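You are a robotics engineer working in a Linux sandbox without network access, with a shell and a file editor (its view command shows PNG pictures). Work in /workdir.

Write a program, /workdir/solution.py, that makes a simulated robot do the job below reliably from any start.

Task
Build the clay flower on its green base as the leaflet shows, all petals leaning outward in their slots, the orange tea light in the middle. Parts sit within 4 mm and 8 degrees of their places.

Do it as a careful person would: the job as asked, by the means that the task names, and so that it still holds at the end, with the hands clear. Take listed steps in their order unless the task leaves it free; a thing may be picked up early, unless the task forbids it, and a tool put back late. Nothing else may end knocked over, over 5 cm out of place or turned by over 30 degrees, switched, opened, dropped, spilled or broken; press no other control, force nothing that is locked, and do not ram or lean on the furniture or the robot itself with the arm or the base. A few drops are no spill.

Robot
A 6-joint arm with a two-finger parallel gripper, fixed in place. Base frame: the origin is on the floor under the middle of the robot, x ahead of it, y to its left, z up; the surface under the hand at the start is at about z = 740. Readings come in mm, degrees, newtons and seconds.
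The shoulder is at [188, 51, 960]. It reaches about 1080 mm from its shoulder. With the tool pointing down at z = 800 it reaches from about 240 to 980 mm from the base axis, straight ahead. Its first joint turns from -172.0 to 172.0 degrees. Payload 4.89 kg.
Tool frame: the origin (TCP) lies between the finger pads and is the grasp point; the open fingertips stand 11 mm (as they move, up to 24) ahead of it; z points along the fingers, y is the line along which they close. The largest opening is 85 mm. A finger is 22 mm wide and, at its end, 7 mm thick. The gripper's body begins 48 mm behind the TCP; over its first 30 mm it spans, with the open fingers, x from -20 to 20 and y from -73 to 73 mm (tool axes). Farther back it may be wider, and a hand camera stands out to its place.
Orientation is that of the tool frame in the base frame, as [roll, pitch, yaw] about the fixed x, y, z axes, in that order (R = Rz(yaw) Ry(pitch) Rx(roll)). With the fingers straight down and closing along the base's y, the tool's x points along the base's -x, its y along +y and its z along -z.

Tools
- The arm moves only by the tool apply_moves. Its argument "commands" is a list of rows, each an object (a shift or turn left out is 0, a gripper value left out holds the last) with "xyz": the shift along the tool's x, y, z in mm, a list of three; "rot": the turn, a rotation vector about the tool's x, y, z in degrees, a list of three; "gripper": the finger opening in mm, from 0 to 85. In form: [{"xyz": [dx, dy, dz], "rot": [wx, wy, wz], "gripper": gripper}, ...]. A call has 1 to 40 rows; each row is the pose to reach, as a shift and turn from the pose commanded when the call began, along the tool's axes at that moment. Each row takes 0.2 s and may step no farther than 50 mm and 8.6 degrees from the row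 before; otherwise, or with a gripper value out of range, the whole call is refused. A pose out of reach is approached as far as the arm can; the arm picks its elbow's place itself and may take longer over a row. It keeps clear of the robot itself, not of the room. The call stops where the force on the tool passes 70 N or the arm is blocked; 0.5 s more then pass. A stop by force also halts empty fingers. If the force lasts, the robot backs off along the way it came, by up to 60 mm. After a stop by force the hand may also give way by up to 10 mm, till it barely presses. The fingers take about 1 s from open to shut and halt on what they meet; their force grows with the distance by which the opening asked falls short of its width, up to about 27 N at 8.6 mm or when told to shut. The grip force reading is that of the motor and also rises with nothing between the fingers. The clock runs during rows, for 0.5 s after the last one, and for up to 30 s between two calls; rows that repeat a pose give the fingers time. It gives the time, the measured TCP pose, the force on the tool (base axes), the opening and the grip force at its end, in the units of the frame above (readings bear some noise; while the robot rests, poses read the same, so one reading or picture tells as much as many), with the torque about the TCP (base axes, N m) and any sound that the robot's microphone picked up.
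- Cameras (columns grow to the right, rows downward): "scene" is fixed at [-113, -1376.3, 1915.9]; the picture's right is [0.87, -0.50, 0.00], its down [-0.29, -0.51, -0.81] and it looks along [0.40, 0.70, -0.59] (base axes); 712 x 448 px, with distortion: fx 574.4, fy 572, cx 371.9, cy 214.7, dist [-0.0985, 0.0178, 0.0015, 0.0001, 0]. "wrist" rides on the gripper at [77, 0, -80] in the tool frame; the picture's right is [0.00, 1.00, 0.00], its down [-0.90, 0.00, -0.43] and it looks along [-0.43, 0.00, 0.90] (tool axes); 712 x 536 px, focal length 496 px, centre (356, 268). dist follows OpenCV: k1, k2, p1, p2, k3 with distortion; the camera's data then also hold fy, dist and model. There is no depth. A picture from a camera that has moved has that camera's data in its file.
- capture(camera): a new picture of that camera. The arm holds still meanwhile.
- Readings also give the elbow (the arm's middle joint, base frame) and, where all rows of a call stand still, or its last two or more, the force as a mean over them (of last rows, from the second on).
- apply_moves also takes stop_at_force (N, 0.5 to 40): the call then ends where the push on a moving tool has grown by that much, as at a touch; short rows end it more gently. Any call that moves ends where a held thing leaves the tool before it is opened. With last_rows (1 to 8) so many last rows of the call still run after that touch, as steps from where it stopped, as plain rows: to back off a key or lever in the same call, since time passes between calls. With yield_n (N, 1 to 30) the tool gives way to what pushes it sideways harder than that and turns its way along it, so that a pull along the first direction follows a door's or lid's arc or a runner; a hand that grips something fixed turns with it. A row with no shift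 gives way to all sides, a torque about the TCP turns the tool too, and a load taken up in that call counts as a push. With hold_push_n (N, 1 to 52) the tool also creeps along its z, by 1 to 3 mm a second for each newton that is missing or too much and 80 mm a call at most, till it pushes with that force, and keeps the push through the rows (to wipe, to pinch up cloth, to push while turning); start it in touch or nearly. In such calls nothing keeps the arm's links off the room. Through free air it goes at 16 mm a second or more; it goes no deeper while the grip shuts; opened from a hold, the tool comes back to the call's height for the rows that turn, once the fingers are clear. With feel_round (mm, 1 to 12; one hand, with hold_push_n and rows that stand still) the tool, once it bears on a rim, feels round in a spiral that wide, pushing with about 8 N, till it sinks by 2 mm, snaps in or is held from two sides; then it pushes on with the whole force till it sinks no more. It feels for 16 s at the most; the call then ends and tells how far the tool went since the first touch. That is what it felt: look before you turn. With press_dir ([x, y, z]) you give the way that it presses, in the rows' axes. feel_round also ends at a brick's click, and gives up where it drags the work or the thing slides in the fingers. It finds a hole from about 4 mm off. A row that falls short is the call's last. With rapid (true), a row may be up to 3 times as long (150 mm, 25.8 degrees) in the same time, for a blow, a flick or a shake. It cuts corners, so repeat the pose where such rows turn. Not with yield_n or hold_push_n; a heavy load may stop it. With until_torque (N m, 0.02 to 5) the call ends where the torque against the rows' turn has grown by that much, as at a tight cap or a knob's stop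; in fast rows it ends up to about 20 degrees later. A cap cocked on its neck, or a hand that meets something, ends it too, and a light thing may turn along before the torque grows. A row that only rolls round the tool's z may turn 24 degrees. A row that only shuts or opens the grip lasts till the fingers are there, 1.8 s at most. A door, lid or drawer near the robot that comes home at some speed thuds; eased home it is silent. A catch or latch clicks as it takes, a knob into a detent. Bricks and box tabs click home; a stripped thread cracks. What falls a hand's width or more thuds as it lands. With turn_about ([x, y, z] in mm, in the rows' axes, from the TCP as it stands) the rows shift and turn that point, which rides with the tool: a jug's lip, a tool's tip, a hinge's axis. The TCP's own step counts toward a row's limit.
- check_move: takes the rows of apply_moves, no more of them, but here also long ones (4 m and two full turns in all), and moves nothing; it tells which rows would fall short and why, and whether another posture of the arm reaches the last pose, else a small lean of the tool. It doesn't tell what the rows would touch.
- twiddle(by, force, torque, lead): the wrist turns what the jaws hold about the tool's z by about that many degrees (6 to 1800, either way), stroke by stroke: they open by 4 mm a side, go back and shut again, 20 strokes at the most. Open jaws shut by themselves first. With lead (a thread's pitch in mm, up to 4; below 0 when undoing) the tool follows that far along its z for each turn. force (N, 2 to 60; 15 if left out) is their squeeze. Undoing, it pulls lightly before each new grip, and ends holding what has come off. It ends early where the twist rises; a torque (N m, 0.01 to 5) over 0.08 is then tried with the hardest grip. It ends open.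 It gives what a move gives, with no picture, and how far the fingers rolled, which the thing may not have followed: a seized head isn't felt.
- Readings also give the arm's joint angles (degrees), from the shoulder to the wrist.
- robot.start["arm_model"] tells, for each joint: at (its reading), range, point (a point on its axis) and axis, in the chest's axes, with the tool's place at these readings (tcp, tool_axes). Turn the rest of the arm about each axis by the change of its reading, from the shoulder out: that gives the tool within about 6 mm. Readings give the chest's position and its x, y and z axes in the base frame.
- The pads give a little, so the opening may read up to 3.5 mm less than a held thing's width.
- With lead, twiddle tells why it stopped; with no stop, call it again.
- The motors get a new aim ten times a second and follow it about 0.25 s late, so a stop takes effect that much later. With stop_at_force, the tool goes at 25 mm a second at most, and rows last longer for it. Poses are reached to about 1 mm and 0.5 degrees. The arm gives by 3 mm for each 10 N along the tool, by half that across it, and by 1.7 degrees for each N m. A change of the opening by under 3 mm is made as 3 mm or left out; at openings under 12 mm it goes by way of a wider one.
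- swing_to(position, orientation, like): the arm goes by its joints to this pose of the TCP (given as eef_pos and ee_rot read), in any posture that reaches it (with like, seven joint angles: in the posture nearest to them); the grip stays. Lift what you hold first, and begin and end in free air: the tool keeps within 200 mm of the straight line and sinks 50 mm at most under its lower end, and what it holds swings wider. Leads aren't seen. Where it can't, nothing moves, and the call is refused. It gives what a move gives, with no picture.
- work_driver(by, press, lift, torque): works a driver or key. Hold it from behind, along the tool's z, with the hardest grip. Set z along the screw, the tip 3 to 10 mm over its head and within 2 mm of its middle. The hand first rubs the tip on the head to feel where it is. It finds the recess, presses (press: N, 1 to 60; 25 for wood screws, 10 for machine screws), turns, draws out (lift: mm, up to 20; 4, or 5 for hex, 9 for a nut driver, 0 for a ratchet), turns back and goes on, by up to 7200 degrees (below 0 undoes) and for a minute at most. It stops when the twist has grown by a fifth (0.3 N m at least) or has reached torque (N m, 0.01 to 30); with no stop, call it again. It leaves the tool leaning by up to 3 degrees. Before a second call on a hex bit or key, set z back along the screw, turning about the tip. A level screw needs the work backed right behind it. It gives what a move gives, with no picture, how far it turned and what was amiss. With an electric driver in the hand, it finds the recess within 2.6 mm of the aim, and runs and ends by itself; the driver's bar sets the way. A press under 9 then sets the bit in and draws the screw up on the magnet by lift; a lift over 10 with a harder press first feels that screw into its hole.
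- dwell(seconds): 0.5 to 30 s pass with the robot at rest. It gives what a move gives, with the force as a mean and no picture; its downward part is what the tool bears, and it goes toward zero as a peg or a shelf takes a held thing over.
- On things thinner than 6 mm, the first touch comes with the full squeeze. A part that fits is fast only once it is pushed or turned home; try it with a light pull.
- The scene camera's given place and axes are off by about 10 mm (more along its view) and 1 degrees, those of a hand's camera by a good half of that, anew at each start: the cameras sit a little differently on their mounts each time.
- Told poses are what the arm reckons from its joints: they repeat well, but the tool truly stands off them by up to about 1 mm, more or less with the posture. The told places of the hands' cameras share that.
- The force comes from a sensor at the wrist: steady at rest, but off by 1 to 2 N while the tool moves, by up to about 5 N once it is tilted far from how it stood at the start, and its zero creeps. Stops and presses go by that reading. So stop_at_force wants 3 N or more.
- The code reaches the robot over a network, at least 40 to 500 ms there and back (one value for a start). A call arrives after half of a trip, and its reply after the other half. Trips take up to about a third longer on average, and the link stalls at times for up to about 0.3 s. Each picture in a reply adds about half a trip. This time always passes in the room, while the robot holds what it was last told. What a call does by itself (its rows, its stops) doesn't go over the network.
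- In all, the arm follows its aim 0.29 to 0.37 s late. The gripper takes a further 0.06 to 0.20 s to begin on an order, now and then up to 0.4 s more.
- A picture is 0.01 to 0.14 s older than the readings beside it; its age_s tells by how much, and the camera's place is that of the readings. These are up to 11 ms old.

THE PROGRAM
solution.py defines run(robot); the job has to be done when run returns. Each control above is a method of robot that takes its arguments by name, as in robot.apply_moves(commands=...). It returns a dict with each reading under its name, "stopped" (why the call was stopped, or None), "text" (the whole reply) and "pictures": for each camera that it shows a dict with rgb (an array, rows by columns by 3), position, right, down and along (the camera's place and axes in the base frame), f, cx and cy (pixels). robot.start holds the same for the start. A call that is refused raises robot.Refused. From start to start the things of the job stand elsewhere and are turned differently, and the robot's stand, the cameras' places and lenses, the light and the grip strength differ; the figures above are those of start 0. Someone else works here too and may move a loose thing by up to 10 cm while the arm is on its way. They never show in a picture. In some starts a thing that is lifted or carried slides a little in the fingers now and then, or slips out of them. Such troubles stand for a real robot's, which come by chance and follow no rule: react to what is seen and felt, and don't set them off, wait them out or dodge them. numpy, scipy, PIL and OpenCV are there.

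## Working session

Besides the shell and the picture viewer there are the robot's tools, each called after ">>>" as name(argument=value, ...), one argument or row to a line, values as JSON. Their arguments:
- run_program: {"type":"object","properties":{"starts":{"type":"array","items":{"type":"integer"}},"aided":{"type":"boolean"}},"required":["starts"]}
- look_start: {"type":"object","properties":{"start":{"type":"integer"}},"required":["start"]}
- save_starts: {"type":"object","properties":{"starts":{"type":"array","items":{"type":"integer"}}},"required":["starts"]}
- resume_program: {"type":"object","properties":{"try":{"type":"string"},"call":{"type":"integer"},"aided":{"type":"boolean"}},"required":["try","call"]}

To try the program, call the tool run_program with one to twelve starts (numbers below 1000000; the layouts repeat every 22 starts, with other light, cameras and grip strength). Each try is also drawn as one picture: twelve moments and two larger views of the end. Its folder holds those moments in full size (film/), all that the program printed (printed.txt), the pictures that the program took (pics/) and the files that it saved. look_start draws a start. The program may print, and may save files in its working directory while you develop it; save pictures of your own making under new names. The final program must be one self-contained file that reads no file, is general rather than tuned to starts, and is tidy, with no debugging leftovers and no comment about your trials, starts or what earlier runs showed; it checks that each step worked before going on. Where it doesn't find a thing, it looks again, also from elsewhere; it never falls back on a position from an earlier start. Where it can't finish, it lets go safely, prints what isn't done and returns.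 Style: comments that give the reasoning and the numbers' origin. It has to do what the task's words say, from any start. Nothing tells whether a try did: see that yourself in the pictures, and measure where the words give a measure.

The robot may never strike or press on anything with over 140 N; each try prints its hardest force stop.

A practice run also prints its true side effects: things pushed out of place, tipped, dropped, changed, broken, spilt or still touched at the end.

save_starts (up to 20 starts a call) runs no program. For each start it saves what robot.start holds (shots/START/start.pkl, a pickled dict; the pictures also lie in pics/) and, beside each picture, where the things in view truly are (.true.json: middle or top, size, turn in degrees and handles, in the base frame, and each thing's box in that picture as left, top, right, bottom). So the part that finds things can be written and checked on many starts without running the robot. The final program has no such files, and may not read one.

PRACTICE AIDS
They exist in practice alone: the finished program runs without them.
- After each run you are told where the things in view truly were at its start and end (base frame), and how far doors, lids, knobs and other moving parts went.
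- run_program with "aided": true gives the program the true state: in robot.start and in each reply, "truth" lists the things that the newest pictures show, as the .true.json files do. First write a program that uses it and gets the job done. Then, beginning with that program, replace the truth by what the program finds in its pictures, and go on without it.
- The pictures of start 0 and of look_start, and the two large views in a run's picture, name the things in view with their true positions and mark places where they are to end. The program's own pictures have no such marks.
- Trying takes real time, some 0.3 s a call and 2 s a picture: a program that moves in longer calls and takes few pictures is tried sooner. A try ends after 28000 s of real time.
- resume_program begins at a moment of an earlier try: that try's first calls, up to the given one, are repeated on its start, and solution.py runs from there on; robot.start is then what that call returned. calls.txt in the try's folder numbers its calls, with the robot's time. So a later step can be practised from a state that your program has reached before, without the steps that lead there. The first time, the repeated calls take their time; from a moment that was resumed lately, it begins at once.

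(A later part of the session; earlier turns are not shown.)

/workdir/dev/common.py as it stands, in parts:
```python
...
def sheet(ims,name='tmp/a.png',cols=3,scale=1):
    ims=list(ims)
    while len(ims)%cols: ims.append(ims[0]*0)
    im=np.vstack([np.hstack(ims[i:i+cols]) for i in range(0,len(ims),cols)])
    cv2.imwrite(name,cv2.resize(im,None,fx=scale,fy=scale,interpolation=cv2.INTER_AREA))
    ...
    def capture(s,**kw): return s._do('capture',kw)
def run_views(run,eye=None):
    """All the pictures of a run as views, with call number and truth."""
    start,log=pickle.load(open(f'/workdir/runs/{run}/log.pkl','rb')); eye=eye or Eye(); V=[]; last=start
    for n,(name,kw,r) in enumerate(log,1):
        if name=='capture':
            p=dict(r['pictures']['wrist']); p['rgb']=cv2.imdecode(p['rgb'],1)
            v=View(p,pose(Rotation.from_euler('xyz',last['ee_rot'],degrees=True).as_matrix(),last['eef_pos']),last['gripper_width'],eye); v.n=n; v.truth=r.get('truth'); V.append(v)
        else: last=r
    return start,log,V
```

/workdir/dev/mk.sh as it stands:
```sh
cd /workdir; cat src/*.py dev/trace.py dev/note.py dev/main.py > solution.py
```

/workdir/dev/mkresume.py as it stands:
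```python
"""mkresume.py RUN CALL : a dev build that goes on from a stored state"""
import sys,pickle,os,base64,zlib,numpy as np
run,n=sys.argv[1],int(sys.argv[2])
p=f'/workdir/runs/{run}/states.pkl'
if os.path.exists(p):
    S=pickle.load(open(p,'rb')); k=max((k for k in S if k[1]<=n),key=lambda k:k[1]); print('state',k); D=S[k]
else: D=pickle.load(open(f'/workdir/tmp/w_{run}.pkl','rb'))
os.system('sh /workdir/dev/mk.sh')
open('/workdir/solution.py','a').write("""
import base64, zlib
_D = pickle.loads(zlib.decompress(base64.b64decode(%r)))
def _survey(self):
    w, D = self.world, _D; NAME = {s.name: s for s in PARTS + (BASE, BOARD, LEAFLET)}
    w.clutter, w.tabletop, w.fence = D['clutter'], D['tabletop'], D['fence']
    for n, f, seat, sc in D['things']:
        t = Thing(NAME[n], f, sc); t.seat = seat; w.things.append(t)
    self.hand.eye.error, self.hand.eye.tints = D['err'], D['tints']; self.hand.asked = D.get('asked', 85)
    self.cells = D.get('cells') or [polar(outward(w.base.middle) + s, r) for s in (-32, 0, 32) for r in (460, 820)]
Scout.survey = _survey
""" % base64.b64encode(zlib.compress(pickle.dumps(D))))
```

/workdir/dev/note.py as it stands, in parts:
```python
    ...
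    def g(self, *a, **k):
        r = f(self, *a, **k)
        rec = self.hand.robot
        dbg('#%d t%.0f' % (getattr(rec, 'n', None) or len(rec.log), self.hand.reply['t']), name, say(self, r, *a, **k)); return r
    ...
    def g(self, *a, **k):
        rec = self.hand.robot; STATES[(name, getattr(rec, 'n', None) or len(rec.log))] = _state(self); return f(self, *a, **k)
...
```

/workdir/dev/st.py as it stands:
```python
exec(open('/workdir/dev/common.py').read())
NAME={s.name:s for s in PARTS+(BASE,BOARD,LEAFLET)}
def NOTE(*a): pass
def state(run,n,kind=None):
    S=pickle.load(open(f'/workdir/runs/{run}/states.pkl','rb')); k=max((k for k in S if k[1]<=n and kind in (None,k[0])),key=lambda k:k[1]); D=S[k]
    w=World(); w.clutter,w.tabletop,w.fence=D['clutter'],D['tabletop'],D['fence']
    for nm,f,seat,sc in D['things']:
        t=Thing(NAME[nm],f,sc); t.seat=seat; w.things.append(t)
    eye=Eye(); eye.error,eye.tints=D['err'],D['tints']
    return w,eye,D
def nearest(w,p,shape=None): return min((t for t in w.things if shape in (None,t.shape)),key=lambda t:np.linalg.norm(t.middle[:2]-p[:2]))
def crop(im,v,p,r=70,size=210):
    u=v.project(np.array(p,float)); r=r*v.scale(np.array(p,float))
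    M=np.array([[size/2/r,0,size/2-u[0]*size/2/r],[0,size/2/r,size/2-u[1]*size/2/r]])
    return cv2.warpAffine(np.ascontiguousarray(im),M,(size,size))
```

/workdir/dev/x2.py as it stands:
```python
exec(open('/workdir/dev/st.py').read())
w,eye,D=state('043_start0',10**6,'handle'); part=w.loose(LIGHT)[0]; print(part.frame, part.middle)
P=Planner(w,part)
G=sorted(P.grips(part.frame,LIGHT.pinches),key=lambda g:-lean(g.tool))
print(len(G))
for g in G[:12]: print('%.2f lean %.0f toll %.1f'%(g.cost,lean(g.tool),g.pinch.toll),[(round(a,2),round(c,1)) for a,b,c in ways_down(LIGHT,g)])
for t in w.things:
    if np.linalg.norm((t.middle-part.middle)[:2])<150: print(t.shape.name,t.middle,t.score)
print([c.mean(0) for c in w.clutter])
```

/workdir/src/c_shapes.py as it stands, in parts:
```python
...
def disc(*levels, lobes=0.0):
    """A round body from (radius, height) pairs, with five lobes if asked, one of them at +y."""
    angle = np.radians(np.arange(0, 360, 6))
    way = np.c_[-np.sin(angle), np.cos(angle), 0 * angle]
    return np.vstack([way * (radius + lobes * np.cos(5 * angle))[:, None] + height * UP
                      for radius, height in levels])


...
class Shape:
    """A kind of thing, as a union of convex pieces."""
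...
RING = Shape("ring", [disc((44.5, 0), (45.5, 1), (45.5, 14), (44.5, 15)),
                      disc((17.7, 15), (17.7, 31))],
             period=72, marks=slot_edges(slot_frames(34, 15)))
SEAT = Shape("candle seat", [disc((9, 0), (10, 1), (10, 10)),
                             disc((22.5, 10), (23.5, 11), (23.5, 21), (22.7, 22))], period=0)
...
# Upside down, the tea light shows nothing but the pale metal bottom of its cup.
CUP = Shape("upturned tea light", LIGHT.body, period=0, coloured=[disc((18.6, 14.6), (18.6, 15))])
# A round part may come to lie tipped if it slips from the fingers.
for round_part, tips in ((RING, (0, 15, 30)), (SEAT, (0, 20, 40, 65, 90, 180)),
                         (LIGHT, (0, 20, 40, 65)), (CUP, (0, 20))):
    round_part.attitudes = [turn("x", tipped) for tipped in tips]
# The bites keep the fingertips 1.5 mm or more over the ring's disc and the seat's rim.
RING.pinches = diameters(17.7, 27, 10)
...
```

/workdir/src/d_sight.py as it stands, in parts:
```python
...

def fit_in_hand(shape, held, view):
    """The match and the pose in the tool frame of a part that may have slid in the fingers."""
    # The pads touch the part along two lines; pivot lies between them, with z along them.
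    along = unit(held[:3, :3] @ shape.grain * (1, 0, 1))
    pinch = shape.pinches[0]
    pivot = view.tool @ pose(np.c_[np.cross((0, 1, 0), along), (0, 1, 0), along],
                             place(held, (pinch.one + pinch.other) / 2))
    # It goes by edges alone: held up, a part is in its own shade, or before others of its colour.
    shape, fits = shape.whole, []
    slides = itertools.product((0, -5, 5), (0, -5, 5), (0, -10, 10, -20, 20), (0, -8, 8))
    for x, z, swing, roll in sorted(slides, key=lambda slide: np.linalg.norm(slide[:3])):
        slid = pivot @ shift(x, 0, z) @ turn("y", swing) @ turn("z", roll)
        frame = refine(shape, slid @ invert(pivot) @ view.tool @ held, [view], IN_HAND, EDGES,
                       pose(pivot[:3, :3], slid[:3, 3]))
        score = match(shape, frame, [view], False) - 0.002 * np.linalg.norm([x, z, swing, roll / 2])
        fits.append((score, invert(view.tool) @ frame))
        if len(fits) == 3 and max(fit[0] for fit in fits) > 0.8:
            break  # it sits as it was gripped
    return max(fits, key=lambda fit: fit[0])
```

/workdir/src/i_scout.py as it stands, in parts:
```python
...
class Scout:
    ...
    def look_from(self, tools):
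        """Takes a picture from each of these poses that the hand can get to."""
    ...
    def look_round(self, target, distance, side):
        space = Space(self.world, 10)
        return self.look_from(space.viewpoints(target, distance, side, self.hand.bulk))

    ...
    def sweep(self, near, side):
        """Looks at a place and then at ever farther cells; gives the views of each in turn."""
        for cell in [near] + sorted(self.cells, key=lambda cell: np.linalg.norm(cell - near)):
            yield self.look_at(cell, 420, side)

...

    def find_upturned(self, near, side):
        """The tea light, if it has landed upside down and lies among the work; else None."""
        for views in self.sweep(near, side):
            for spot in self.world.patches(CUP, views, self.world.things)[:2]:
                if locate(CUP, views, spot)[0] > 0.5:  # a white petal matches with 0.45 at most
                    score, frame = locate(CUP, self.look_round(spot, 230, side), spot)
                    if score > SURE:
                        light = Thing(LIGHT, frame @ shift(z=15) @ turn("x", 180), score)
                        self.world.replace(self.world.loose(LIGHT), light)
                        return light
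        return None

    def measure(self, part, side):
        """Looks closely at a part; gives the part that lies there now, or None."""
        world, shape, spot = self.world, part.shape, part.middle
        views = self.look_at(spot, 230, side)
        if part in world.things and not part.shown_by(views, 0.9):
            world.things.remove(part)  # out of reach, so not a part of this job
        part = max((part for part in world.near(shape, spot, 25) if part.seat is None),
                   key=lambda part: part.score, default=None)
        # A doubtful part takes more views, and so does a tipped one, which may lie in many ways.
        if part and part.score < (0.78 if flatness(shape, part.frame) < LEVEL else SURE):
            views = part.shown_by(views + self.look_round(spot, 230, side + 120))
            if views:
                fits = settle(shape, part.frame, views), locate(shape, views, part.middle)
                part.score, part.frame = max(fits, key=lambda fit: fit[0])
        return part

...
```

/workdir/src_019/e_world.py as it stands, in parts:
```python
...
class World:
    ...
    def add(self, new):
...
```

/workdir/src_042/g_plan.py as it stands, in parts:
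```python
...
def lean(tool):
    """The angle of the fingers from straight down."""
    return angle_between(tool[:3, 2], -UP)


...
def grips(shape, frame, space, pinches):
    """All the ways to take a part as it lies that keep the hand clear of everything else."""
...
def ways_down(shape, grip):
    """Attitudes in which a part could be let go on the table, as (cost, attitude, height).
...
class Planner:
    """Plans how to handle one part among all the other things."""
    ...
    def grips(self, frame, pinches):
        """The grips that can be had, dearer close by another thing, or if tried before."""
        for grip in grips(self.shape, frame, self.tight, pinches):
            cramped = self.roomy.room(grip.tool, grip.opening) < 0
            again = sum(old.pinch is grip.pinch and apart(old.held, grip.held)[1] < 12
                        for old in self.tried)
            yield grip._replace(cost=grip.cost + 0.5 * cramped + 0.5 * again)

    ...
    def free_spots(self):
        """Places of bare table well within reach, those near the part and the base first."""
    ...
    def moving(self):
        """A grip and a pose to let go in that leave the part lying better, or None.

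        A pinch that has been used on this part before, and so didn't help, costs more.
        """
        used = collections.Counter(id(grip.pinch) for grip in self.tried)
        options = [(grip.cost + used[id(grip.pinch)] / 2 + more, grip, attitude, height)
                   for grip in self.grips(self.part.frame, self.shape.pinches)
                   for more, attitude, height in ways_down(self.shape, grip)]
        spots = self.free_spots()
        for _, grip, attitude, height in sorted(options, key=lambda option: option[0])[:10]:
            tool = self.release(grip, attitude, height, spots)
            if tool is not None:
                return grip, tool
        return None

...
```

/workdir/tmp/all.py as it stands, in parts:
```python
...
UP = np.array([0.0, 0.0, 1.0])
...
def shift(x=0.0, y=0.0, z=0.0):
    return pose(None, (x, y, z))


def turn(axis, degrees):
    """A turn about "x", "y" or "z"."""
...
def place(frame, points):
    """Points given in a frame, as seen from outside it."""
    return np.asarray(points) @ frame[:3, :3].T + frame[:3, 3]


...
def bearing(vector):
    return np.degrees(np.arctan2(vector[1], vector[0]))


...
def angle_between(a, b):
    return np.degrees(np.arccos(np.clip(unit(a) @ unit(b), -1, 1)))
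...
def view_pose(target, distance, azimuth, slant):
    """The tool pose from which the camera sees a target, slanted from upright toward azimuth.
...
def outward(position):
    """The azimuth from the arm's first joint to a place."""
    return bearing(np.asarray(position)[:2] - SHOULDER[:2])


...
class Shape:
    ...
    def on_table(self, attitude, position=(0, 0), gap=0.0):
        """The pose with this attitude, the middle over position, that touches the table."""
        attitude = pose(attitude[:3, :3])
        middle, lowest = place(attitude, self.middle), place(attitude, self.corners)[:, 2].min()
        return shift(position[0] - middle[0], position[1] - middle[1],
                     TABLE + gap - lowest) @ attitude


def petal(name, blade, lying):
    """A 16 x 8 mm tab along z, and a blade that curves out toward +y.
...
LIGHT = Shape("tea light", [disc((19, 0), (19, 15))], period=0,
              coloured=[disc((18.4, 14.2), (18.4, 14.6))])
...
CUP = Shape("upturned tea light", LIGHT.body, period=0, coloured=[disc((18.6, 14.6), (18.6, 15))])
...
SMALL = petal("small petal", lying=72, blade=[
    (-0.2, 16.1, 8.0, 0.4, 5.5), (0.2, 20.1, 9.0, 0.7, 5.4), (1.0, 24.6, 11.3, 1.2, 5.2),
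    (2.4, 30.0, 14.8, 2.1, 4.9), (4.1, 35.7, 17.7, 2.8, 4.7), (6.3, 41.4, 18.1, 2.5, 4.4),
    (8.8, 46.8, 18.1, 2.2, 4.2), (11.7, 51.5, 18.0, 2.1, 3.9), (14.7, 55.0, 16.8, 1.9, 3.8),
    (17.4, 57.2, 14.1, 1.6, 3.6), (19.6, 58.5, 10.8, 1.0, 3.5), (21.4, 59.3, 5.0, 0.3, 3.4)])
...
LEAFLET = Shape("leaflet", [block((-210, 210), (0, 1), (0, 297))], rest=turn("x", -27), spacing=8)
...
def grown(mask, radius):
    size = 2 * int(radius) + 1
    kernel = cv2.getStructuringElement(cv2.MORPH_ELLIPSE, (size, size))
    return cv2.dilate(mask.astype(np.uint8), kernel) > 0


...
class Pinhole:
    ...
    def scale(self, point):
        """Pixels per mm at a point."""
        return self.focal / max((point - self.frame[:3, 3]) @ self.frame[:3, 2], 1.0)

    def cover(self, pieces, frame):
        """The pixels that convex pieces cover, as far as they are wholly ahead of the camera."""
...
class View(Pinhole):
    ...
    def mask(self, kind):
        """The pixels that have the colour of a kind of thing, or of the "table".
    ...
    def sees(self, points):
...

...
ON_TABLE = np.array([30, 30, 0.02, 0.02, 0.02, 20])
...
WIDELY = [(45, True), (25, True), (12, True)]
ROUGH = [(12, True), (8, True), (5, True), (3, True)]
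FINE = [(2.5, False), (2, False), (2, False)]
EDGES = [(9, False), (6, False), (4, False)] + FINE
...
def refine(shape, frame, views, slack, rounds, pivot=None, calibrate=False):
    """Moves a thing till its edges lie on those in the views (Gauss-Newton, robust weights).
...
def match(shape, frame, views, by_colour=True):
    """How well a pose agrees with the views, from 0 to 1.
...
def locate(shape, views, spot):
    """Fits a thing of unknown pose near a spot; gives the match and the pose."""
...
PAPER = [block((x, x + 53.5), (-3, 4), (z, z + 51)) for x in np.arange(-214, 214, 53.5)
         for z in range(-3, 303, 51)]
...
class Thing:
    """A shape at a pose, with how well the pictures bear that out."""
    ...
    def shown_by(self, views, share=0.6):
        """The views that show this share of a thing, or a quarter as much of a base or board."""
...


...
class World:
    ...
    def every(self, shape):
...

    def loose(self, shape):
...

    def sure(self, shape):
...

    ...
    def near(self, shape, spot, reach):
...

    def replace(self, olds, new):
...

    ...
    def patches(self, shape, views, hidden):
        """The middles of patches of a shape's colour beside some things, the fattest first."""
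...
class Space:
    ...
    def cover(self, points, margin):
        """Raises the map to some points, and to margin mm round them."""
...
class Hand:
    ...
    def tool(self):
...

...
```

```bash
cd /workdir; cat > dev/x3.py <<'E'
exec(open('/workdir/dev/st.py').read())
w,eye,D=state('043_start0',10**6,'choose'); _,log,V=run_views('043_start0',eye); c=np.array([777,-66,747.])
for a,b in zip(V,V[1:]):
    if b.n-a.n<5 and a.sees(c[None])[0] and b.sees(c[None])[0] and a.n<330:
        for v in a,b:
            for l in w.every(LEAFLET): v.clear &= ~grown(v.cover(PAPER, l.frame), 3)
        P=w.patches(CUP,[a,b],w.things); d=[np.linalg.norm((p-c)[:2]) for p in P]
        print(a.n,b.n,'%.1f'%a.scale(c),np.round(d),['%.2f'%locate(CUP,[a,b],p)[0] for p in P[:3]])
E
python dev/x3.py
```

```text
3 6 1.0 [] []
6 9 1.2 [580.  15.  15.  16.  15.] ['0.34', '0.92', '0.92']
15 18 1.2 [16.] ['0.91']
63 66 1.0 [] []
66 69 1.2 [] []
69 72 2.1 [] []
77 80 1.4 [583. 582.  15.  15.  16.] ['0.41', '0.40', '0.91']
80 84 2.1 [] []
84 87 2.1 [] []
87 90 1.2 [] []
90 93 1.3 [] []
93 97 2.1 [] []
97 100 2.1 [] []
100 103 2.1 [] []
154 156 1.2 [] []
156 159 1.1 [] []
165 169 1.3 [] []
213 216 1.1 [] []
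216 219 1.2 [] []
219 222 2.1 [] []
222 226 2.1 [] []
226 229 2.2 [] []
229 233 2.2 [16. 16. 16.] ['0.92', '0.92', '0.92']
233 236 1.2 [16. 16. 16.] ['0.96', '0.96', '0.96']
236 239 1.2 [] []
239 242 1.2 [17.] ['0.91']
242 245 1.3 [17.] ['0.65']
245 248 1.1 [579. 581. 579.] ['0.27', '0.12', '0.26']
292 294 1.2 [15. 15. 16.] ['0.96', '0.96', '0.96']
294 296 1.2 [] []
296 299 2.1 [15. 15. 16.] ['0.82', '0.82', '0.82']
299 303 2.1 [15. 15. 16. 16.] ['0.85', '0.85', '0.85']
303 306 2.2 [17. 16.] ['0.86', '0.87']
306 308 2.2 [17.] ['0.76']
308 311 1.2 [] []
311 314 1.2 [15.] ['0.88']
314 317 1.2 [15.] ['0.87']
317 320 1.4 [13. 12.] ['0.84', '0.84']
```

```bash
cd /workdir; cat > dev/x4.py <<'E'
exec(open('/workdir/dev/st.py').read())
w,eye,D=state('043_start0',10**6,'choose'); _,log,V=run_views('043_start0',eye); c=np.array([777,-66,747.]); ims=[]
for v in V:
    if v.n in (3,6,9,63,66,69,84,87,97,100,156,213,219,222,229,299):
        a=crop(v.rgb[:,:,::-1],v,c,50,180); cv2.putText(a,str(v.n),(3,15),0,.5,(0,0,255),1)
        m=np.dstack([v.mask(CUP)*255,v.mask(SMALL)*255,v.mask(LEAFLET)*255]).astype(np.uint8)
        ims.append(np.vstack([a,crop(m,v,c,50,180)]))
sheet(ims,cols=8)
E
python dev/x4.py
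```

```text
(no output)
```

View /workdir/tmp/a.png

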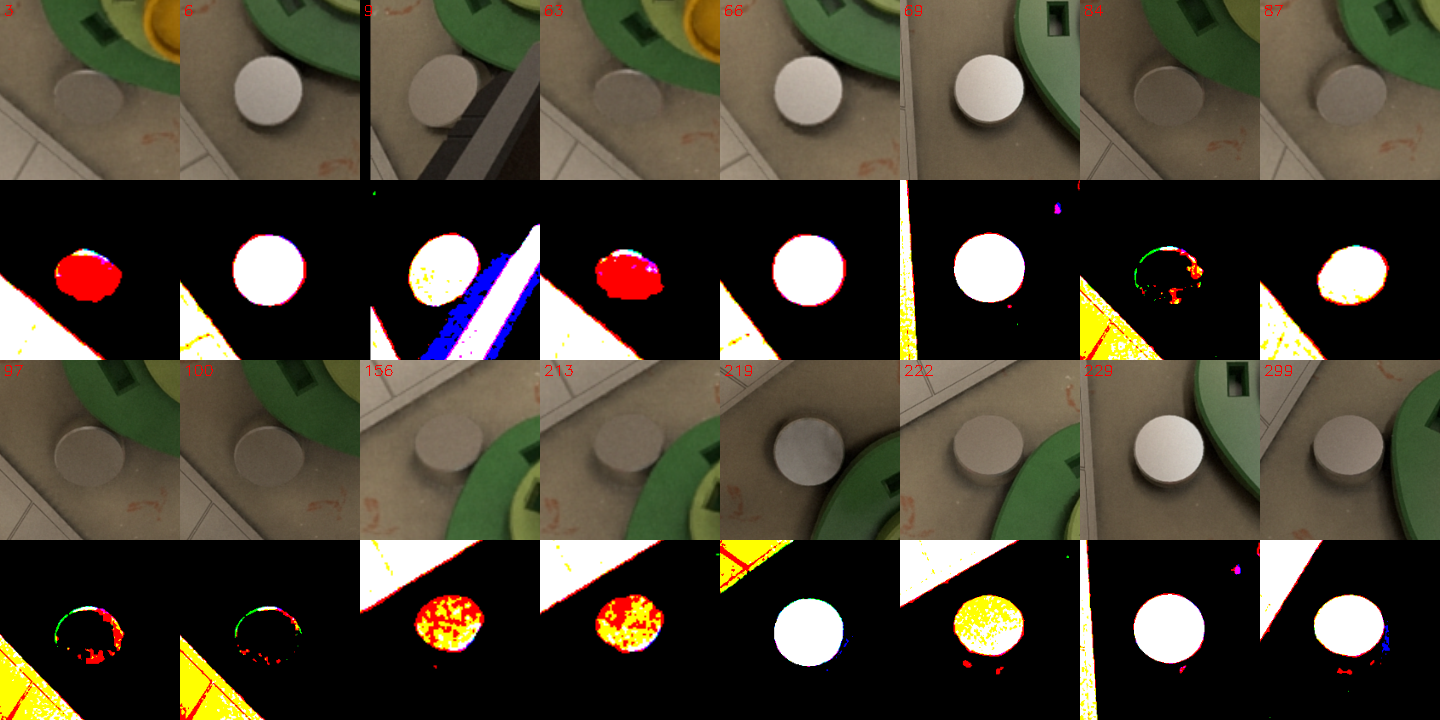

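```bash
cd /workdir; sed -i 's/^for a,b in zip/w.things=[t for t in w.things if t.shape is not LIGHT]\nfor a,b in zip/' dev/x3.py; python dev/x3.py
```

```text
3 6 1.0 [1.] ['0.72']
6 9 1.2 [  1.   3. 580. 583.] ['0.92', '0.92', '0.34']
15 18 1.2 [0. 2.] ['0.91', '0.91']
63 66 1.0 [0.] ['0.69']
66 69 1.2 [0. 1.] ['0.95', '0.95']
69 72 2.1 [1.] ['0.62']
77 80 1.4 [  1.   3. 583. 582.] ['0.91', '0.91', '0.41']
80 84 2.1 [1.] ['0.60']
84 87 2.1 [1.] ['0.41']
87 90 1.2 [1. 1.] ['0.87', '0.88']
90 93 1.3 [1. 1.] ['0.94', '0.94']
93 97 2.1 [1.] ['0.61']
97 100 2.1 [] []
100 103 2.1 [0.] ['0.60']
154 156 1.2 [ 1. 13.] ['0.74', '0.74']
156 159 1.1 [13.] ['0.27']
165 169 1.3 [1. 1.] ['0.87', '0.87']
213 216 1.1 [2.] ['0.75']
216 219 1.2 [2. 1.] ['0.89', '0.89']
219 222 2.1 [ 1. 10. 13. 14.] ['0.76', '0.76', '0.76']
222 226 2.1 [10. 13. 14.] ['0.43', '0.43', '0.43']
226 229 2.2 [1.] ['0.60']
229 233 2.2 [1. 1.] ['0.92', '0.92']
233 236 1.2 [0. 1.] ['0.96', '0.96']
236 239 1.2 [0. 2.] ['0.91', '0.91']
239 242 1.2 [1. 2.] ['0.91', '0.91']
242 245 1.3 [1.] ['0.65']
245 248 1.1 [579. 581. 579.] ['0.27', '0.12', '0.26']
292 294 1.2 [0. 2.] ['0.96', '0.96']
294 296 1.2 [ 0.  8. 14. 15.] ['0.86', '0.86', '0.86']
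296 299 2.1 [ 0.  8. 14. 15.] ['0.82', '0.82', '0.82']
299 303 2.1 [0. 0.] ['0.85', '0.85']
303 306 2.2 [0. 0.] ['0.86', '0.86']
306 308 2.2 [0.] ['0.76']
308 311 1.2 [0.] ['0.70']
311 314 1.2 [0. 2.] ['0.88', '0.88']
314 317 1.2 [1. 2.] ['0.87', '0.87']
317 320 1.4 [ 1.  8. 12. 12. 11.] ['0.84', '0.84', '0.84']
```

```bash
cd /workdir; python - <<'E'
def sub(f,a,b):
    s=open(f).read(); assert s.count(a)==1,(f,a,s.count(a)); open(f,'w').write(s.replace(a,b))
s=open('src/i_scout.py').read()
a=s.index('    def find_upturned'); b=s.index('    def measure')
s=s[:a]+'''    def find_upturned(self, near, side):
        """The tea light if it lies upside down, or else None."""
        world, least = self.world, 0.55  # it matches with 0.6 or more, a white petal with 0.45
        for views in self.sweep(near, side):
            for spot in world.patches(CUP, views, world.things)[:2]:
                if locate(CUP, views, spot)[0] > least:
                    score, frame = locate(CUP, self.look_round(spot, 230, side), spot)
                    if score > least:
                        light = Thing(LIGHT, frame @ shift(z=15) @ turn("x", 180))
                        # So far it may have passed for a white petal.
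                        world.replace(world.loose(LIGHT) + world.near(SMALL, spot, 30), light)
                        return light
        return None

'''+s[b:]
open('src/i_scout.py','w').write(s)
E
sed -i 's/^P=Planner/w.things=[t for t in w.things if t not in w.near(SMALL,part.middle,30)]\nP=Planner/' dev/x2.py; python dev/x2.py
```

```text
[[  1.    -0.01  -0.02 777.87]
 [ -0.01  -1.     0.04 -65.85]
 [ -0.02  -0.04  -1.   753.69]
 [  0.     0.     0.     1.  ]] [777.7  -65.58 746.2 ]
55
6.29 lean 40 toll 0.5 []
1.80 lean 35 toll 0.5 []
1.92 lean 30 toll 0.5 []
1.72 lean 30 toll 0.5 []
1.25 lean 30 toll 0.5 []
2.46 lean 30 toll 0.5 []
2.55 lean 30 toll 0.5 []
9.53 lean 30 toll 0.5 []
1.20 lean 25 toll 0.5 []
1.15 lean 25 toll 0.5 []
1.16 lean 25 toll 0.5 []
1.25 lean 25 toll 0.5 []
base [679.27 -94.31 756.51] 1.0
leaflet [890.91 -58.51 872.54] 1.0
large petal [767.75  66.23 743.48] 0.8996493353030995
ring [679.27 -94.31 776.51] 1.0
candle seat [679.27 -94.3  793.01] 1.0
tea light [777.7  -65.58 746.2 ] 0.8769828040930598
[array([1047.36,  157.31,  798.92]), array([1015.99, -750.54,  812.05]), array([1010.77, -661.81,  782.69]), array([ 961.96, -524.4 ,  797.28]), array([ 552.97, -793.26,  773.56]), array([359.74, 639.23, 761.11])]
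```

```bash
cd /workdir; python - <<'E'
def sub(f,a,b):
    s=open(f).read(); assert s.count(a)==1,(f,a,s.count(a)); open(f,'w').write(s.replace(a,b))
sub('src/g_plan.py','''        options = [(grip.cost + used[id(grip.pinch)] / 2 + more, grip, attitude, height)
                   for grip in self.grips(self.part.frame, self.shape.pinches)
                   for more, attitude, height in ways_down(self.shape, grip)]
        spots = self.free_spots()
        for _, grip, attitude, height in sorted(options, key=lambda option: option[0])[:10]:
''','''        found = sorted(self.grips(self.part.frame, self.shape.pinches), key=lambda grip: grip.cost)
        options = [(grip.cost + used[id(grip.pinch)] / 2 + more, grip, attitude, height)
                   for grip in found for more, attitude, height in ways_down(self.shape, grip)]
        options = sorted(options, key=lambda option: option[0])[:10]
        # Where there is no room to turn it over, it is first taken into the open as it lies.
        options += [(grip.cost, grip, self.part.frame, 0) for grip in found[:1]]
        spots = self.free_spots()
        for _, grip, attitude, height in options:
''')
E
cat >> dev/x2.py <<'E'
for i in range(2):
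    P=Planner(w,part); t0=time.time(); g,rel=P.moving(); f=rel@g.held
    print('cost %.2f lean %.0f/%.0f'%(g.cost,lean(g.tool),lean(rel)),place(f,LIGHT.middle),angle_between(f[:3,2],UP),time.time()-t0); part.frame=f
E
python dev/x2.py | tail -2
```

```text
cost 0.80 lean 2/2 [550.   -25.   748.32] 177.5172133269937 4.690800666809082
cost 1.53 lean 45/63 [550.   -25.   760.42] 70.0 7.593232154846191
```

```bash
cd /workdir; cat > dev/x5.py <<'E'
exec(open('/workdir/dev/st.py').read())
w,eye,D=state('043_start0',10**6,'handle'); part=w.loose(LIGHT)[0]
w.things=[t for t in w.things if t not in w.near(SMALL,part.middle,30)]
for pos in (550,-25),(700,-420):
  part.frame=LIGHT.on_table(turn('x',180),pos)
  P=Planner(w,part)
  G=sorted(P.grips(part.frame,LIGHT.pinches),key=lambda g:(-round(lean(g.tool)),g.cost)); seen=set()
  for g in G:
    if (round(lean(g.tool)),g.pinch.toll) in seen or lean(g.tool)<39: continue
    seen.add((round(lean(g.tool)),g.pinch.toll))
    print('%.2f lean %.0f cam %.1f toll %.1f'%(g.cost,lean(g.tool),g.tool[2,0],g.pinch.toll),[(round(35*np.sqrt(a-c/5)),round(c,1)) for a,b,c in ways_down(LIGHT,g)])
E
python dev/x5.py
```

```text
1.71 lean 60 cam 0.9 toll 0.5 [(70, np.float64(6.6)), (75, 0), (80, 0), (85, 0)]
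8.33 lean 60 cam 0.9 toll 0.0 [(70, np.float64(5.4)), (75, 0), (80, 0), (85, 0)]
1.56 lean 55 cam 0.8 toll 0.5 [(75, np.float64(7.1)), (80, 0), (85, 0)]
8.20 lean 55 cam 0.8 toll 0.0 [(75, np.float64(6.2)), (80, 0), (85, 0)]
1.37 lean 50 cam 0.8 toll 0.5 [(80, np.float64(7.8)), (85, 0)]
7.99 lean 50 cam 0.8 toll 0.0 [(80, np.float64(7.2)), (85, 0)]
1.24 lean 45 cam 0.7 toll 0.5 []
7.87 lean 45 cam 0.7 toll 0.0 []
1.14 lean 40 cam 0.6 toll 0.5 []
7.77 lean 40 cam 0.6 toll 0.0 []
```

```bash
cd /workdir; python dev/mkresume.py 031_start0 251
```

```text
state ('choose', 251)
```

>>> resume_program(
  try="031_start0",
  call=251,
  aided=true,
)

```text
start 0: the program ran to its end; ended at 3682 s after 1566 calls; force stops 0; side effects: none; picture: runs/044_start0/film.png
truly, at the start (base frame, mm): clay flower base middle [678.0, -95.0, 756.0], turned 122.0 degrees; clay petal ring middle [322.0, 12.0, 755.0], turned 112.0 degrees; clay candle seat middle [506.0, -411.0, 751.0], turned 147.0 degrees; orange tea light middle [486.0, -71.0, 747.0], turned -178.0 degrees; large clay petal middle [521.0, 373.0, 743.0], turned -50.0 degrees; large clay petal middle [627.0, 70.0, 754.0], turned -15.0 degrees; large clay petal middle [804.0, 331.0, 743.0], turned 99.0 degrees; large clay petal middle [477.0, 87.0, 743.0], turned 141.0 degrees; large clay petal middle [768.0, 67.0, 743.0], turned -175.0 degrees; small clay petal middle [860.0, -334.0, 744.0], turned -116.0 degrees; small clay petal middle [778.0, -299.0, 744.0], turned -151.0 degrees; small clay petal middle [560.0, -259.0, 744.0], turned -68.0 degrees; small clay petal middle [658.0, -600.0, 744.0], turned -163.0 degrees; small clay petal middle [402.0, -276.0, 744.0], turned 64.0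 degrees
truly, at the end (base frame, mm): clay flower base middle [678.0, -95.0, 756.0], turned 122.0 degrees; clay petal ring middle [679.0, -94.0, 776.0], turned 122.0 degrees; clay candle seat middle [679.0, -94.0, 793.0], turned 118.0 degrees; large clay petal middle [627.0, 70.0, 754.0], turned -15.0 degrees; large clay petal middle [804.0, 331.0, 743.0], turned 99.0 degrees; large clay petal middle [768.0, 67.0, 743.0], turned -175.0 degrees; small clay petal middle [860.0, -334.0, 744.0], turned -116.0 degrees; small clay petal middle [778.0, -299.0, 744.0], turned -151.0 degrees; small clay petal middle [560.0, -259.0, 744.0], turned -68.0 degrees; small clay petal middle [658.0, -600.0, 744.0], turned -163.0 degrees; small clay petal middle [402.0, -276.0, 744.0], turned 64.0 degrees; coil pot middle [965.0, -600.0, 782.0], turned -90.0 degrees; pinch pot middle [935.0, -480.0, 763.0], turned -90.0 degrees; bud vase middle [945.0, -710.0, 800.0], turned -90.0 degrees; small petal drying board middle [663.0, -348.0, 750.0], turned -90.0 degrees; letter block middle [625.0, -820.0, 756.0], turned 86.0 degrees
Not done: a tea light can't be found.
Not built in: 1 x tea light
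Not built in: 5 x small petal
Not built in: 5 x large petal
```

```bash
cd /workdir; cat runs/044_start0/dbg.txt | cut -c1-170 | head -40; cat > dev/x6.py <<'E'
exec(open('/workdir/dev/common.py').read())
_,log,V=run_views(sys.argv[1]); last=None
for v in V:
    for t in v.truth or []:
        if t['name']==sys.argv[2]:
            k=(tuple(np.round(t['centre'])),round(t['tilt']),round(t['yaw']))
            if k!=last: print(v.n,*k)
            last=k
E
python dev/x6.py 044_start0 'orange tea light'
```

```text
#58 t590 search ('tea light', array([679.27, -94.31, 756.51]))
#70 t612 choose ('tea light', [778.0, -66.0, 746.0], 'tilt', '178', 'score 1.00')
   before [ 0.91 -0.65  0.03] 0.55
#76 t628 take True toll 0.5 cost 7.90 lean 35 cam -0.6 width 38.0/38.2 open 58
#82 t646 set_down ([551.0, -25.0, 760.0], {'tolerance': 12})
#147 t773 search ('tea light', array([550.62, -25.2 , 760.37]))
#268 t1034 search ('tea light', array([550.62, -25.2 , 760.37]))
#384 t1274 search ('tea light', array([550.62, -25.2 , 760.37]))
#520 t1573 search ('tea light', array([550.62, -25.2 , 760.37]))
   ALERT stuck a tea light can't be found
#645 t1829 search ('tea light', array([550.62, -25.2 , 760.37]))
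#764 t2054 search ('tea light', array([550.62, -25.2 , 760.37]))
#892 t2316 search ('tea light', array([550.62, -25.2 , 760.37]))
#1012 t2558 search ('tea light', array([550.62, -25.2 , 760.37]))
   ALERT stuck a tea light can't be found
#1129 t2779 search ('tea light', array([550.62, -25.2 , 760.37]))
#1246 t3014 search ('tea light', array([550.62, -25.2 , 760.37]))
#1368 t3277 search ('tea light', array([550.62, -25.2 , 760.37]))
#1484 t3514 search ('tea light', array([550.62, -25.2 , 760.37]))
   ALERT stuck a tea light can't be found
3 (np.float64(777.0), np.float64(-66.0), np.float64(747.0)) 180 41
86 (np.float64(549.0), np.float64(-25.0), np.float64(759.0)) 90 136
```

```bash
cd /workdir; cat > dev/x4.py <<'E'
exec(open('/workdir/dev/st.py').read())
w,eye,D=state('044_start0',10**6,'choose'); _,log,V=run_views('044_start0',eye); c=np.array([549,-25,759.]); ims=[]
V=[v for v in V if v.n>84 and v.sees(c[None])[0] and v.scale(c)>1.1][:16]
for v in V:
        a=crop(v.rgb[:,:,::-1],v,c,45,180); cv2.putText(a,'%d %.1f'%(v.n,v.scale(c)),(3,15),0,.5,(0,0,255),1)
        m=np.dstack([v.mask(CUP)*255,v.mask(SMALL)*255,v.mask(LIGHT)*255]).astype(np.uint8)
        ims.append(np.vstack([a,crop(m,v,c,45,180)]))
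sheet(ims,cols=8)
E
python dev/x4.py; cat dev/slips.py; grep -h "has slipped" runs/0[234]*/printed.txt | sort | uniq -c
```

```text
import glob,re,pickle,sys,numpy as np
for run in sorted(r for a in sys.argv[1:] for r in glob.glob(f'/workdir/runs/{a}*')):
    try: L=open(run+'/dbg.txt').read().split('\n')
    except: continue
    ch=None;tk=''
    for l in L:
        if ' choose ' in l: ch=[float(x) for x in re.findall(r'-?\d+\.\d*',l.split('[')[1])[:3]]; name=l.split("'")[1]; tk='lift'
        if ' take True' in l: tk=l.split('True')[1][:28]
        if l.startswith('   dropped'):
            p=[float(x) for x in re.findall(r'-?\d+\.\d*',l)]
            print(run[-12:],name,tk,'dist %.0f'%np.hypot(p[0]-ch[0],p[1]-ch[1]),'z %.0f'%(p[2]-740))
      1 A candle seat has slipped out of the fingers; looking for it.
      1 A ring has slipped out of the fingers; looking for it.
      4 A small petal has slipped out of the fingers; looking for it.
```

View /workdir/tmp/a.png

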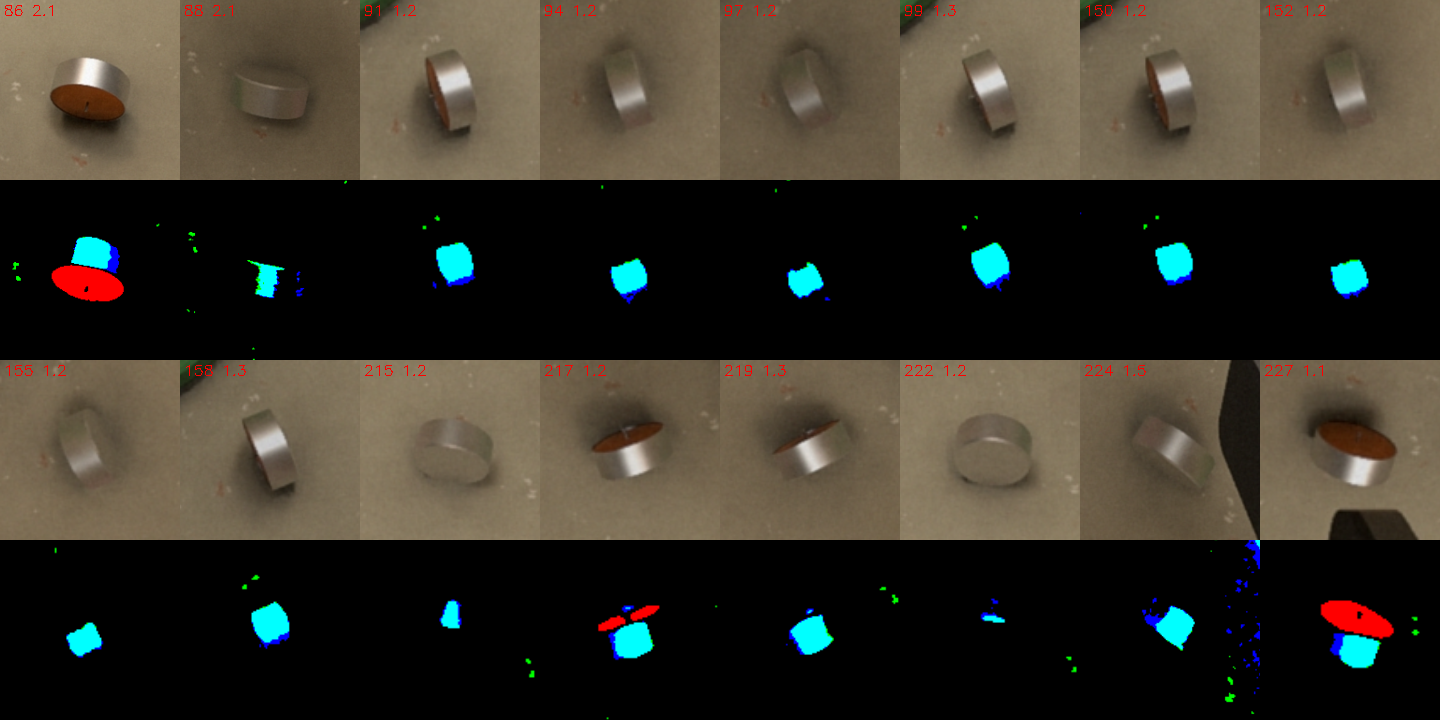

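```bash
cd /workdir; cat > dev/x7.py <<'E'
exec(open('/workdir/dev/st.py').read())
def locate_cup(views, spot):
    attitudes = [turn("x", 180)] + [turn("z", angle) @ turn("x", 90) for angle in range(0, 360, 30)]
    fits = []
    for attitude in attitudes:
        frame = refine(LIGHT.whole, LIGHT.on_table(attitude, spot), views, ON_TABLE, [(14, False)] + EDGES)
        wax = sum((view.mask(LIGHT) & view.cover(LIGHT.pieces, frame)).sum() for view in views)
        fits.append((match(LIGHT.whole, frame, views, False) + (wax > 100) * 0, wax, frame))
    return sorted(fits, key=lambda fit: -fit[0])
for run,c in ('043_start0',(777,-66,747.)),('044_start0',(549,-25,759.)):
  c=np.array(c); w,eye,D=state(run,10**6,'choose'); _,log,V=run_views(run,eye); w.things=[t for t in w.things if t.shape is not LIGHT]; n=0
  for a,b in zip(V,V[1:]):
    if b.n-a.n<5 and a.sees(c[None])[0] and b.sees(c[None])[0] and a.n>(84 if run[2]=='4' else 0) and min(a.scale(c),b.scale(c))>(1.1 if run[2]=='4' else 2):
        for v in a,b:
            for l in w.every(LEAFLET): v.clear &= ~grown(v.cover(PAPER, l.frame), 3)
        P=w.patches(SMALL,[a,b],w.things); d=[np.linalg.norm((p-c)[:2]) for p in P]; n+=1
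        if n>12: break
        print(run,a.n,b.n,'%.1f'%a.scale(c),np.round(d[:4]),end=' ')
        for p in P[:1]:
            for s,wax,f in locate_cup([a,b],p)[:3]: print('| %.2f wax %d d %.1f tilt %.0f yaw %.0f'%(s,wax,np.linalg.norm(place(f,LIGHT.middle)-c),angle_between(f[:3,2],UP),bearing(f[:3,2])),end='')
        print()
  if run[2]=='3':
    # chance matches on white petals
    for t in w.sure(SMALL):
      for a,b in zip(V,V[1:]):
        if b.n-a.n<5 and len(t.shown_by([a,b],.9))==2: print('petal %.1f %.2f'%(a.scale(t.middle),locate_cup([a,b],t.middle)[0][0]),end='; '); break
    print()
E
python dev/x7.py
```

```text
bash: 11735 Killed                     python dev/x7.py
```

```bash
cd /workdir; sed -i 's/^def run_views(run,eye=None):/def run_views(run,eye=None,lo=0,hi=10**9):/; s/^        if name==.capture.:$/        if name=="capture":\n            if not lo<=n<=hi: continue/' dev/common.py; sed -i 's/run_views(run,eye);/run_views(run,eye,0,320); del log;/' dev/x7.py; python dev/x7.py
```

```text
043_start0 69 72 2.1 [1.] | 0.61 wax 0 d 1.5 tilt 180 yaw -150| 0.47 wax 0 d 12.3 tilt 90 yaw -98| 0.47 wax 0 d 12.3 tilt 90 yaw 82
043_start0 80 84 2.1 [1.] | 0.60 wax 0 d 1.5 tilt 180 yaw -166| 0.47 wax 0 d 12.3 tilt 90 yaw -95| 0.47 wax 0 d 12.3 tilt 90 yaw 85
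043_start0 93 97 2.1 [1.] | 0.62 wax 0 d 1.5 tilt 180 yaw -85| 0.47 wax 0 d 12.3 tilt 90 yaw -97| 0.47 wax 0 d 12.3 tilt 90 yaw 83
043_start0 97 100 2.1 [] 
043_start0 100 103 2.1 [1.] | 0.62 wax 0 d 1.7 tilt 180 yaw 170| 0.48 wax 0 d 12.3 tilt 90 yaw -97| 0.48 wax 0 d 12.3 tilt 90 yaw 83
043_start0 219 222 2.1 [1. 1.] | 0.64 wax 0 d 1.8 tilt 180 yaw -104| 0.48 wax 0 d 12.4 tilt 90 yaw -61| 0.48 wax 0 d 12.4 tilt 90 yaw 119
043_start0 222 226 2.1 [1.] | 0.61 wax 0 d 1.5 tilt 180 yaw -156| 0.43 wax 0 d 12.6 tilt 90 yaw -27| 0.43 wax 0 d 12.6 tilt 90 yaw 153
043_start0 226 229 2.2 [1.] | 0.61 wax 0 d 1.8 tilt 180 yaw -125| 0.44 wax 0 d 12.3 tilt 90 yaw 61| 0.44 wax 0 d 12.3 tilt 90 yaw -119
043_start0 296 299 2.1 [ 1. 10. 11. 12.] | 0.62 wax 0 d 1.6 tilt 180 yaw -132| 0.51 wax 0 d 12.2 tilt 90 yaw -40| 0.51 wax 0 d 12.2 tilt 90 yaw 140
043_start0 299 303 2.1 [1. 1.] | 0.63 wax 0 d 1.7 tilt 180 yaw -159| 0.41 wax 0 d 12.3 tilt 90 yaw 57| 0.41 wax 0 d 12.3 tilt 90 yaw -123
043_start0 303 306 2.2 [1. 1.] | 0.61 wax 0 d 1.7 tilt 180 yaw -152| 0.48 wax 0 d 12.7 tilt 90 yaw 66| 0.48 wax 0 d 12.7 tilt 90 yaw -114
petal 1.2 0.52; petal 1.1 0.55; petal 1.2 0.51; petal 1.3 0.56; 
044_start0 86 88 2.1 [15.  6.] | 0.33 wax 240 d 15.3 tilt 90 yaw 43| 0.33 wax 0 d 15.3 tilt 90 yaw -137| 0.33 wax 237 d 15.8 tilt 90 yaw 41
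044_start0 88 91 2.1 [9. 6.] | 0.41 wax 0 d 13.6 tilt 180 yaw 101| 0.39 wax 0 d 9.2 tilt 90 yaw -30| 0.39 wax 0 d 9.2 tilt 90 yaw 150
044_start0 91 94 1.2 [9. 5.] | 0.83 wax 0 d 0.4 tilt 90 yaw 45| 0.83 wax 0 d 0.4 tilt 90 yaw -135| 0.66 wax 0 d 5.6 tilt 90 yaw 44
044_start0 94 97 1.2 [ 5. 11.] | 0.77 wax 0 d 0.8 tilt 90 yaw 46| 0.77 wax 0 d 0.8 tilt 90 yaw -134| 0.76 wax 0 d 0.8 tilt 90 yaw -133
044_start0 97 99 1.2 [ 8. 11.] | 0.68 wax 0 d 0.8 tilt 90 yaw -131| 0.68 wax 0 d 0.8 tilt 90 yaw 49| 0.58 wax 0 d 7.4 tilt 90 yaw 42
044_start0 150 152 1.2 [10.  6.] | 0.62 wax 0 d 6.1 tilt 90 yaw 45| 0.62 wax 0 d 6.1 tilt 90 yaw -135| 0.59 wax 0 d 12.9 tilt 90 yaw 38
044_start0 152 155 1.2 [  6.   9. 227.] | 0.72 wax 0 d 0.7 tilt 90 yaw 46| 0.72 wax 0 d 0.7 tilt 90 yaw -134| 0.72 wax 0 d 0.7 tilt 90 yaw 46
044_start0 155 158 1.2 [  9.   9. 227.] | 0.63 wax 0 d 0.9 tilt 90 yaw -130| 0.63 wax 0 d 0.9 tilt 90 yaw 50| 0.57 wax 0 d 7.5 tilt 90 yaw 45
044_start0 215 217 1.2 [ 7. 11.] | 0.79 wax 170 d 1.2 tilt 90 yaw 45| 0.79 wax 0 d 1.2 tilt 90 yaw -135| 0.51 wax 93 d 4.9 tilt 90 yaw 20
044_start0 217 219 1.2 [7. 3.] | 0.81 wax 170 d 1.0 tilt 90 yaw 46| 0.81 wax 0 d 1.0 tilt 90 yaw -134| 0.80 wax 170 d 1.1 tilt 90 yaw 46
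044_start0 219 222 1.3 [3.] | 0.82 wax 0 d 1.2 tilt 90 yaw 46| 0.82 wax 0 d 1.2 tilt 90 yaw -134| 0.82 wax 0 d 1.2 tilt 90 yaw 45
044_start0 222 224 1.2 [5.] | 0.80 wax 0 d 1.3 tilt 90 yaw 47| 0.80 wax 0 d 1.3 tilt 90 yaw -133| 0.80 wax 0 d 1.3 tilt 90 yaw 46
```

```bash
cd /workdir; cat > dev/x7.py <<'E'
exec(open('/workdir/dev/st.py').read())
def fit_overturned(view, spot):
    facing = bearing(view.frame[:3, 3] - spot) + 90
    tries = [(CUP, np.eye(4))] + [(LIGHT, turn("z", facing + angle) @ turn("x", 90)) for angle in (-50, -25, 0, 25, 50)]
    fits = []
    for shape, attitude in tries:
        frame = refine(shape, shape.on_table(attitude, spot), [view], ON_TABLE, WIDELY[1:] + ROUGH + FINE)
        fits.append((match(shape, frame, [view]), frame, shape))
    return max(fits, key=lambda fit: fit[0])
for run,c in ('043_start0',(777,-66,747.)),('044_start0',(549,-25,759.)):
  c=np.array(c); w,eye,D=state(run,10**6,'choose'); _,log,V=run_views(run,eye,0 if run[2]=='3' else 85,320 if run[2]=='3' else 420); del log; w.things=[t for t in w.things if t.shape is not LIGHT]
  for v in V:
    if v.sees(c[None])[0] and v.scale(c)>1.1:
        s,f,sh=fit_overturned(v,c+(7,-7,0)); e=v.frame[:3,3]-c
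        print('%d sc%.1f sl%.0f az%.0f: %.2f %s d%.1f y%.0f'%(v.n,v.scale(c),angle_between(e,UP),bearing(e),s,sh.name[:2],np.linalg.norm(place(f,LIGHT.middle)-c),bearing(f[:3,2])),end=' | ') if s>.45 else print('-',end='')
  print()
  r=[]
  for t in w.sure(SMALL):
      r+=[fit_overturned(v,t.middle)[0] for v in t.shown_by(V,.9)[:12]]
  print('petals',np.sort(r)[-8:])
  del V
E
python dev/x7.py
```

```text
6 sc1.2 sl9 az119: 0.97 up d0.6 y-46 | 9 sc1.4 sl30 az130: 0.83 up d1.0 y3 | 15 sc1.2 sl33 az-100: 0.86 up d1.4 y-76 | 18 sc1.3 sl15 az134: 0.96 up d0.6 y-51 | 66 sc1.2 sl9 az120: 0.98 up d0.6 y-63 | 69 sc2.1 sl14 az85: 0.86 up d0.9 y-103 | -77 sc1.4 sl30 az130: 0.79 up d1.1 y-9 | 80 sc2.1 sl13 az83: 0.86 up d0.9 y-101 | -87 sc1.2 sl33 az-100: 0.79 up d1.6 y-84 | 90 sc1.3 sl15 az134: 0.96 up d0.6 y-52 | 93 sc2.1 sl14 az83: 0.85 up d0.8 y-105 | --103 sc2.1 sl14 az84: 0.86 up d1.0 y-109 | 154 sc1.2 sl14 az-96: 0.96 up d1.2 y46 | --165 sc1.3 sl15 az135: 0.95 up d0.5 y-52 | 169 sc1.2 sl32 az-100: 0.83 up d2.5 y-123 | -216 sc1.2 sl13 az-95: 0.98 up d1.2 y43 | 219 sc2.1 sl16 az-35: 0.85 up d1.6 y-33 | --229 sc2.2 sl15 az83: 0.84 up d1.0 y-106 | 233 sc1.2 sl30 az114: 0.93 up d0.6 y-61 | 236 sc1.2 sl15 az-65: 0.98 up d0.7 y93 | 239 sc1.2 sl33 az-100: 0.84 up d1.6 y-83 | 242 sc1.3 sl15 az134: 0.97 up d0.8 y-46 | --292 sc1.2 sl30 az115: 0.94 up d0.6 y-58 | 294 sc1.2 sl15 az-65: 0.97 up d0.7 y101 | 296 sc2.1 sl15 az-65: 0.79 up d1.6 y-56 | 299 sc2.1 sl29 az115: 0.75 up d1.4 y19 | 303 sc2.2 sl29 az-95: 0.88 up d1.6 y-65 | 306 sc2.2 sl16 az115: 0.85 up d1.0 y-56 | -311 sc1.2 sl0 az-165: 0.98 up d0.7 y141 | 314 sc1.2 sl33 az-100: 0.79 up d1.6 y-59 | 317 sc1.4 sl16 az135: 0.93 up d1.0 y-36 | 
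petals [0.52 0.52 0.53 0.54 0.54 0.55 0.62 0.66]
86 sc2.1 sl29 az57: 0.75 te d1.0 y46 | ----------217 sc1.2 sl16 az27: 0.59 te d2.6 y48 | ---227 sc1.1 sl37 az90: 0.80 te d1.7 y46 | 271 sc1.2 sl16 az27: 0.56 te d3.9 y49 | ---281 sc1.1 sl37 az90: 0.83 te d2.3 y47 | -----------
petals [0.51 0.51 0.53 0.53 0.53 0.53 0.53 0.54]
```

```bash
cd /workdir; python - <<'E'
def sub(f,a,b):
    s=open(f).read(); assert s.count(a)==1,(f,a,s.count(a)); open(f,'w').write(s.replace(a,b))
sub('src/c_shapes.py','''CUP = Shape("upturned tea light", LIGHT.body, period=0, coloured=[disc((18.6, 14.6), (18.6, 15))])
# A round part may come to lie tipped if it slips from the fingers.
for round_part, tips in ((RING, (0, 15, 30)), (SEAT, (0, 20, 40, 65, 90, 180)),
                         (LIGHT, (0, 20, 40, 65)), (CUP, (0, 20))):
    round_part.attitudes = [turn("x", tipped) for tipped in tips]
''','''CUP = Shape("cup", LIGHT.body, period=0, coloured=[disc((18.6, 0), (18.6, 0.4))])
# A round part may come to lie tipped if it slips from the fingers.
RING.attitudes = [turn("x", tipped) for tipped in (0, 15, 30)]
SEAT.attitudes = [turn("x", tipped) for tipped in (0, 20, 40, 65, 90, 180)]
LIGHT.attitudes = [turn("x", tipped) for tipped in (0, 20, 40, 65)]
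''')
sub('src/d_sight.py','''def fit_in_hand(''','''def locate_overturned(view, spot):
    """The match and the pose of a tea light that lies upside down or stands on its rim.

    Its face of wax or of metal shows from one side only, so the fit goes by a single view.
    """
    facing, fits = bearing(view.frame[:3, 3] - spot) + 90, []
    on_rim = [(LIGHT, turn("z", facing + angle) @ turn("x", 90)) for angle in range(-50, 51, 25)]
    for shape, attitude in [(CUP, turn("x", 180))] + on_rim:
        frame = refine(shape, shape.on_table(attitude, spot), [view], ON_TABLE,
                       WIDELY[1:] + ROUGH + FINE)
        fits.append((match(shape, frame, [view]), frame))
    return max(fits, key=lambda fit: fit[0])


def fit_in_hand(''')
s=open('src/i_scout.py').read()
a=s.index('    def find_upturned'); b=s.index('    def measure')
s=s[:a]+'''    def find_overturned(self, near, side):
        """Looks from all sides at each glint of metal; gives the tea light if it is one, or None."""
        world = self.world
        for views in self.sweep(near, side):
            for spot in world.patches(CUP, views, world.things)[:1]:
                around = self.look_from([view_pose(spot, 300, outward(spot) + side + swing, slant)
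                                         for swing in (-45, 45) for slant in (-30, 5, 30)])
                score, frame = max((locate_overturned(view, spot) for view in views + around),
                                   key=lambda fit: fit[0], default=(0, None))
                if score > 0.72:  # the best view gives 0.75 or more, and 0.66 for a white petal
                    light = Thing(LIGHT, frame)
                    # So far, the metal may have passed for a white petal.
                    world.replace(world.loose(LIGHT) + world.near(SMALL, spot, 30), light)
                    return light
        return None

'''+s[b:]
open('src/i_scout.py','w').write(s)
sub('src/j_job.py','find_upturned','find_overturned')
E
python dev/mkresume.py 031_start0 251
```

```text
state ('choose', 251)
```

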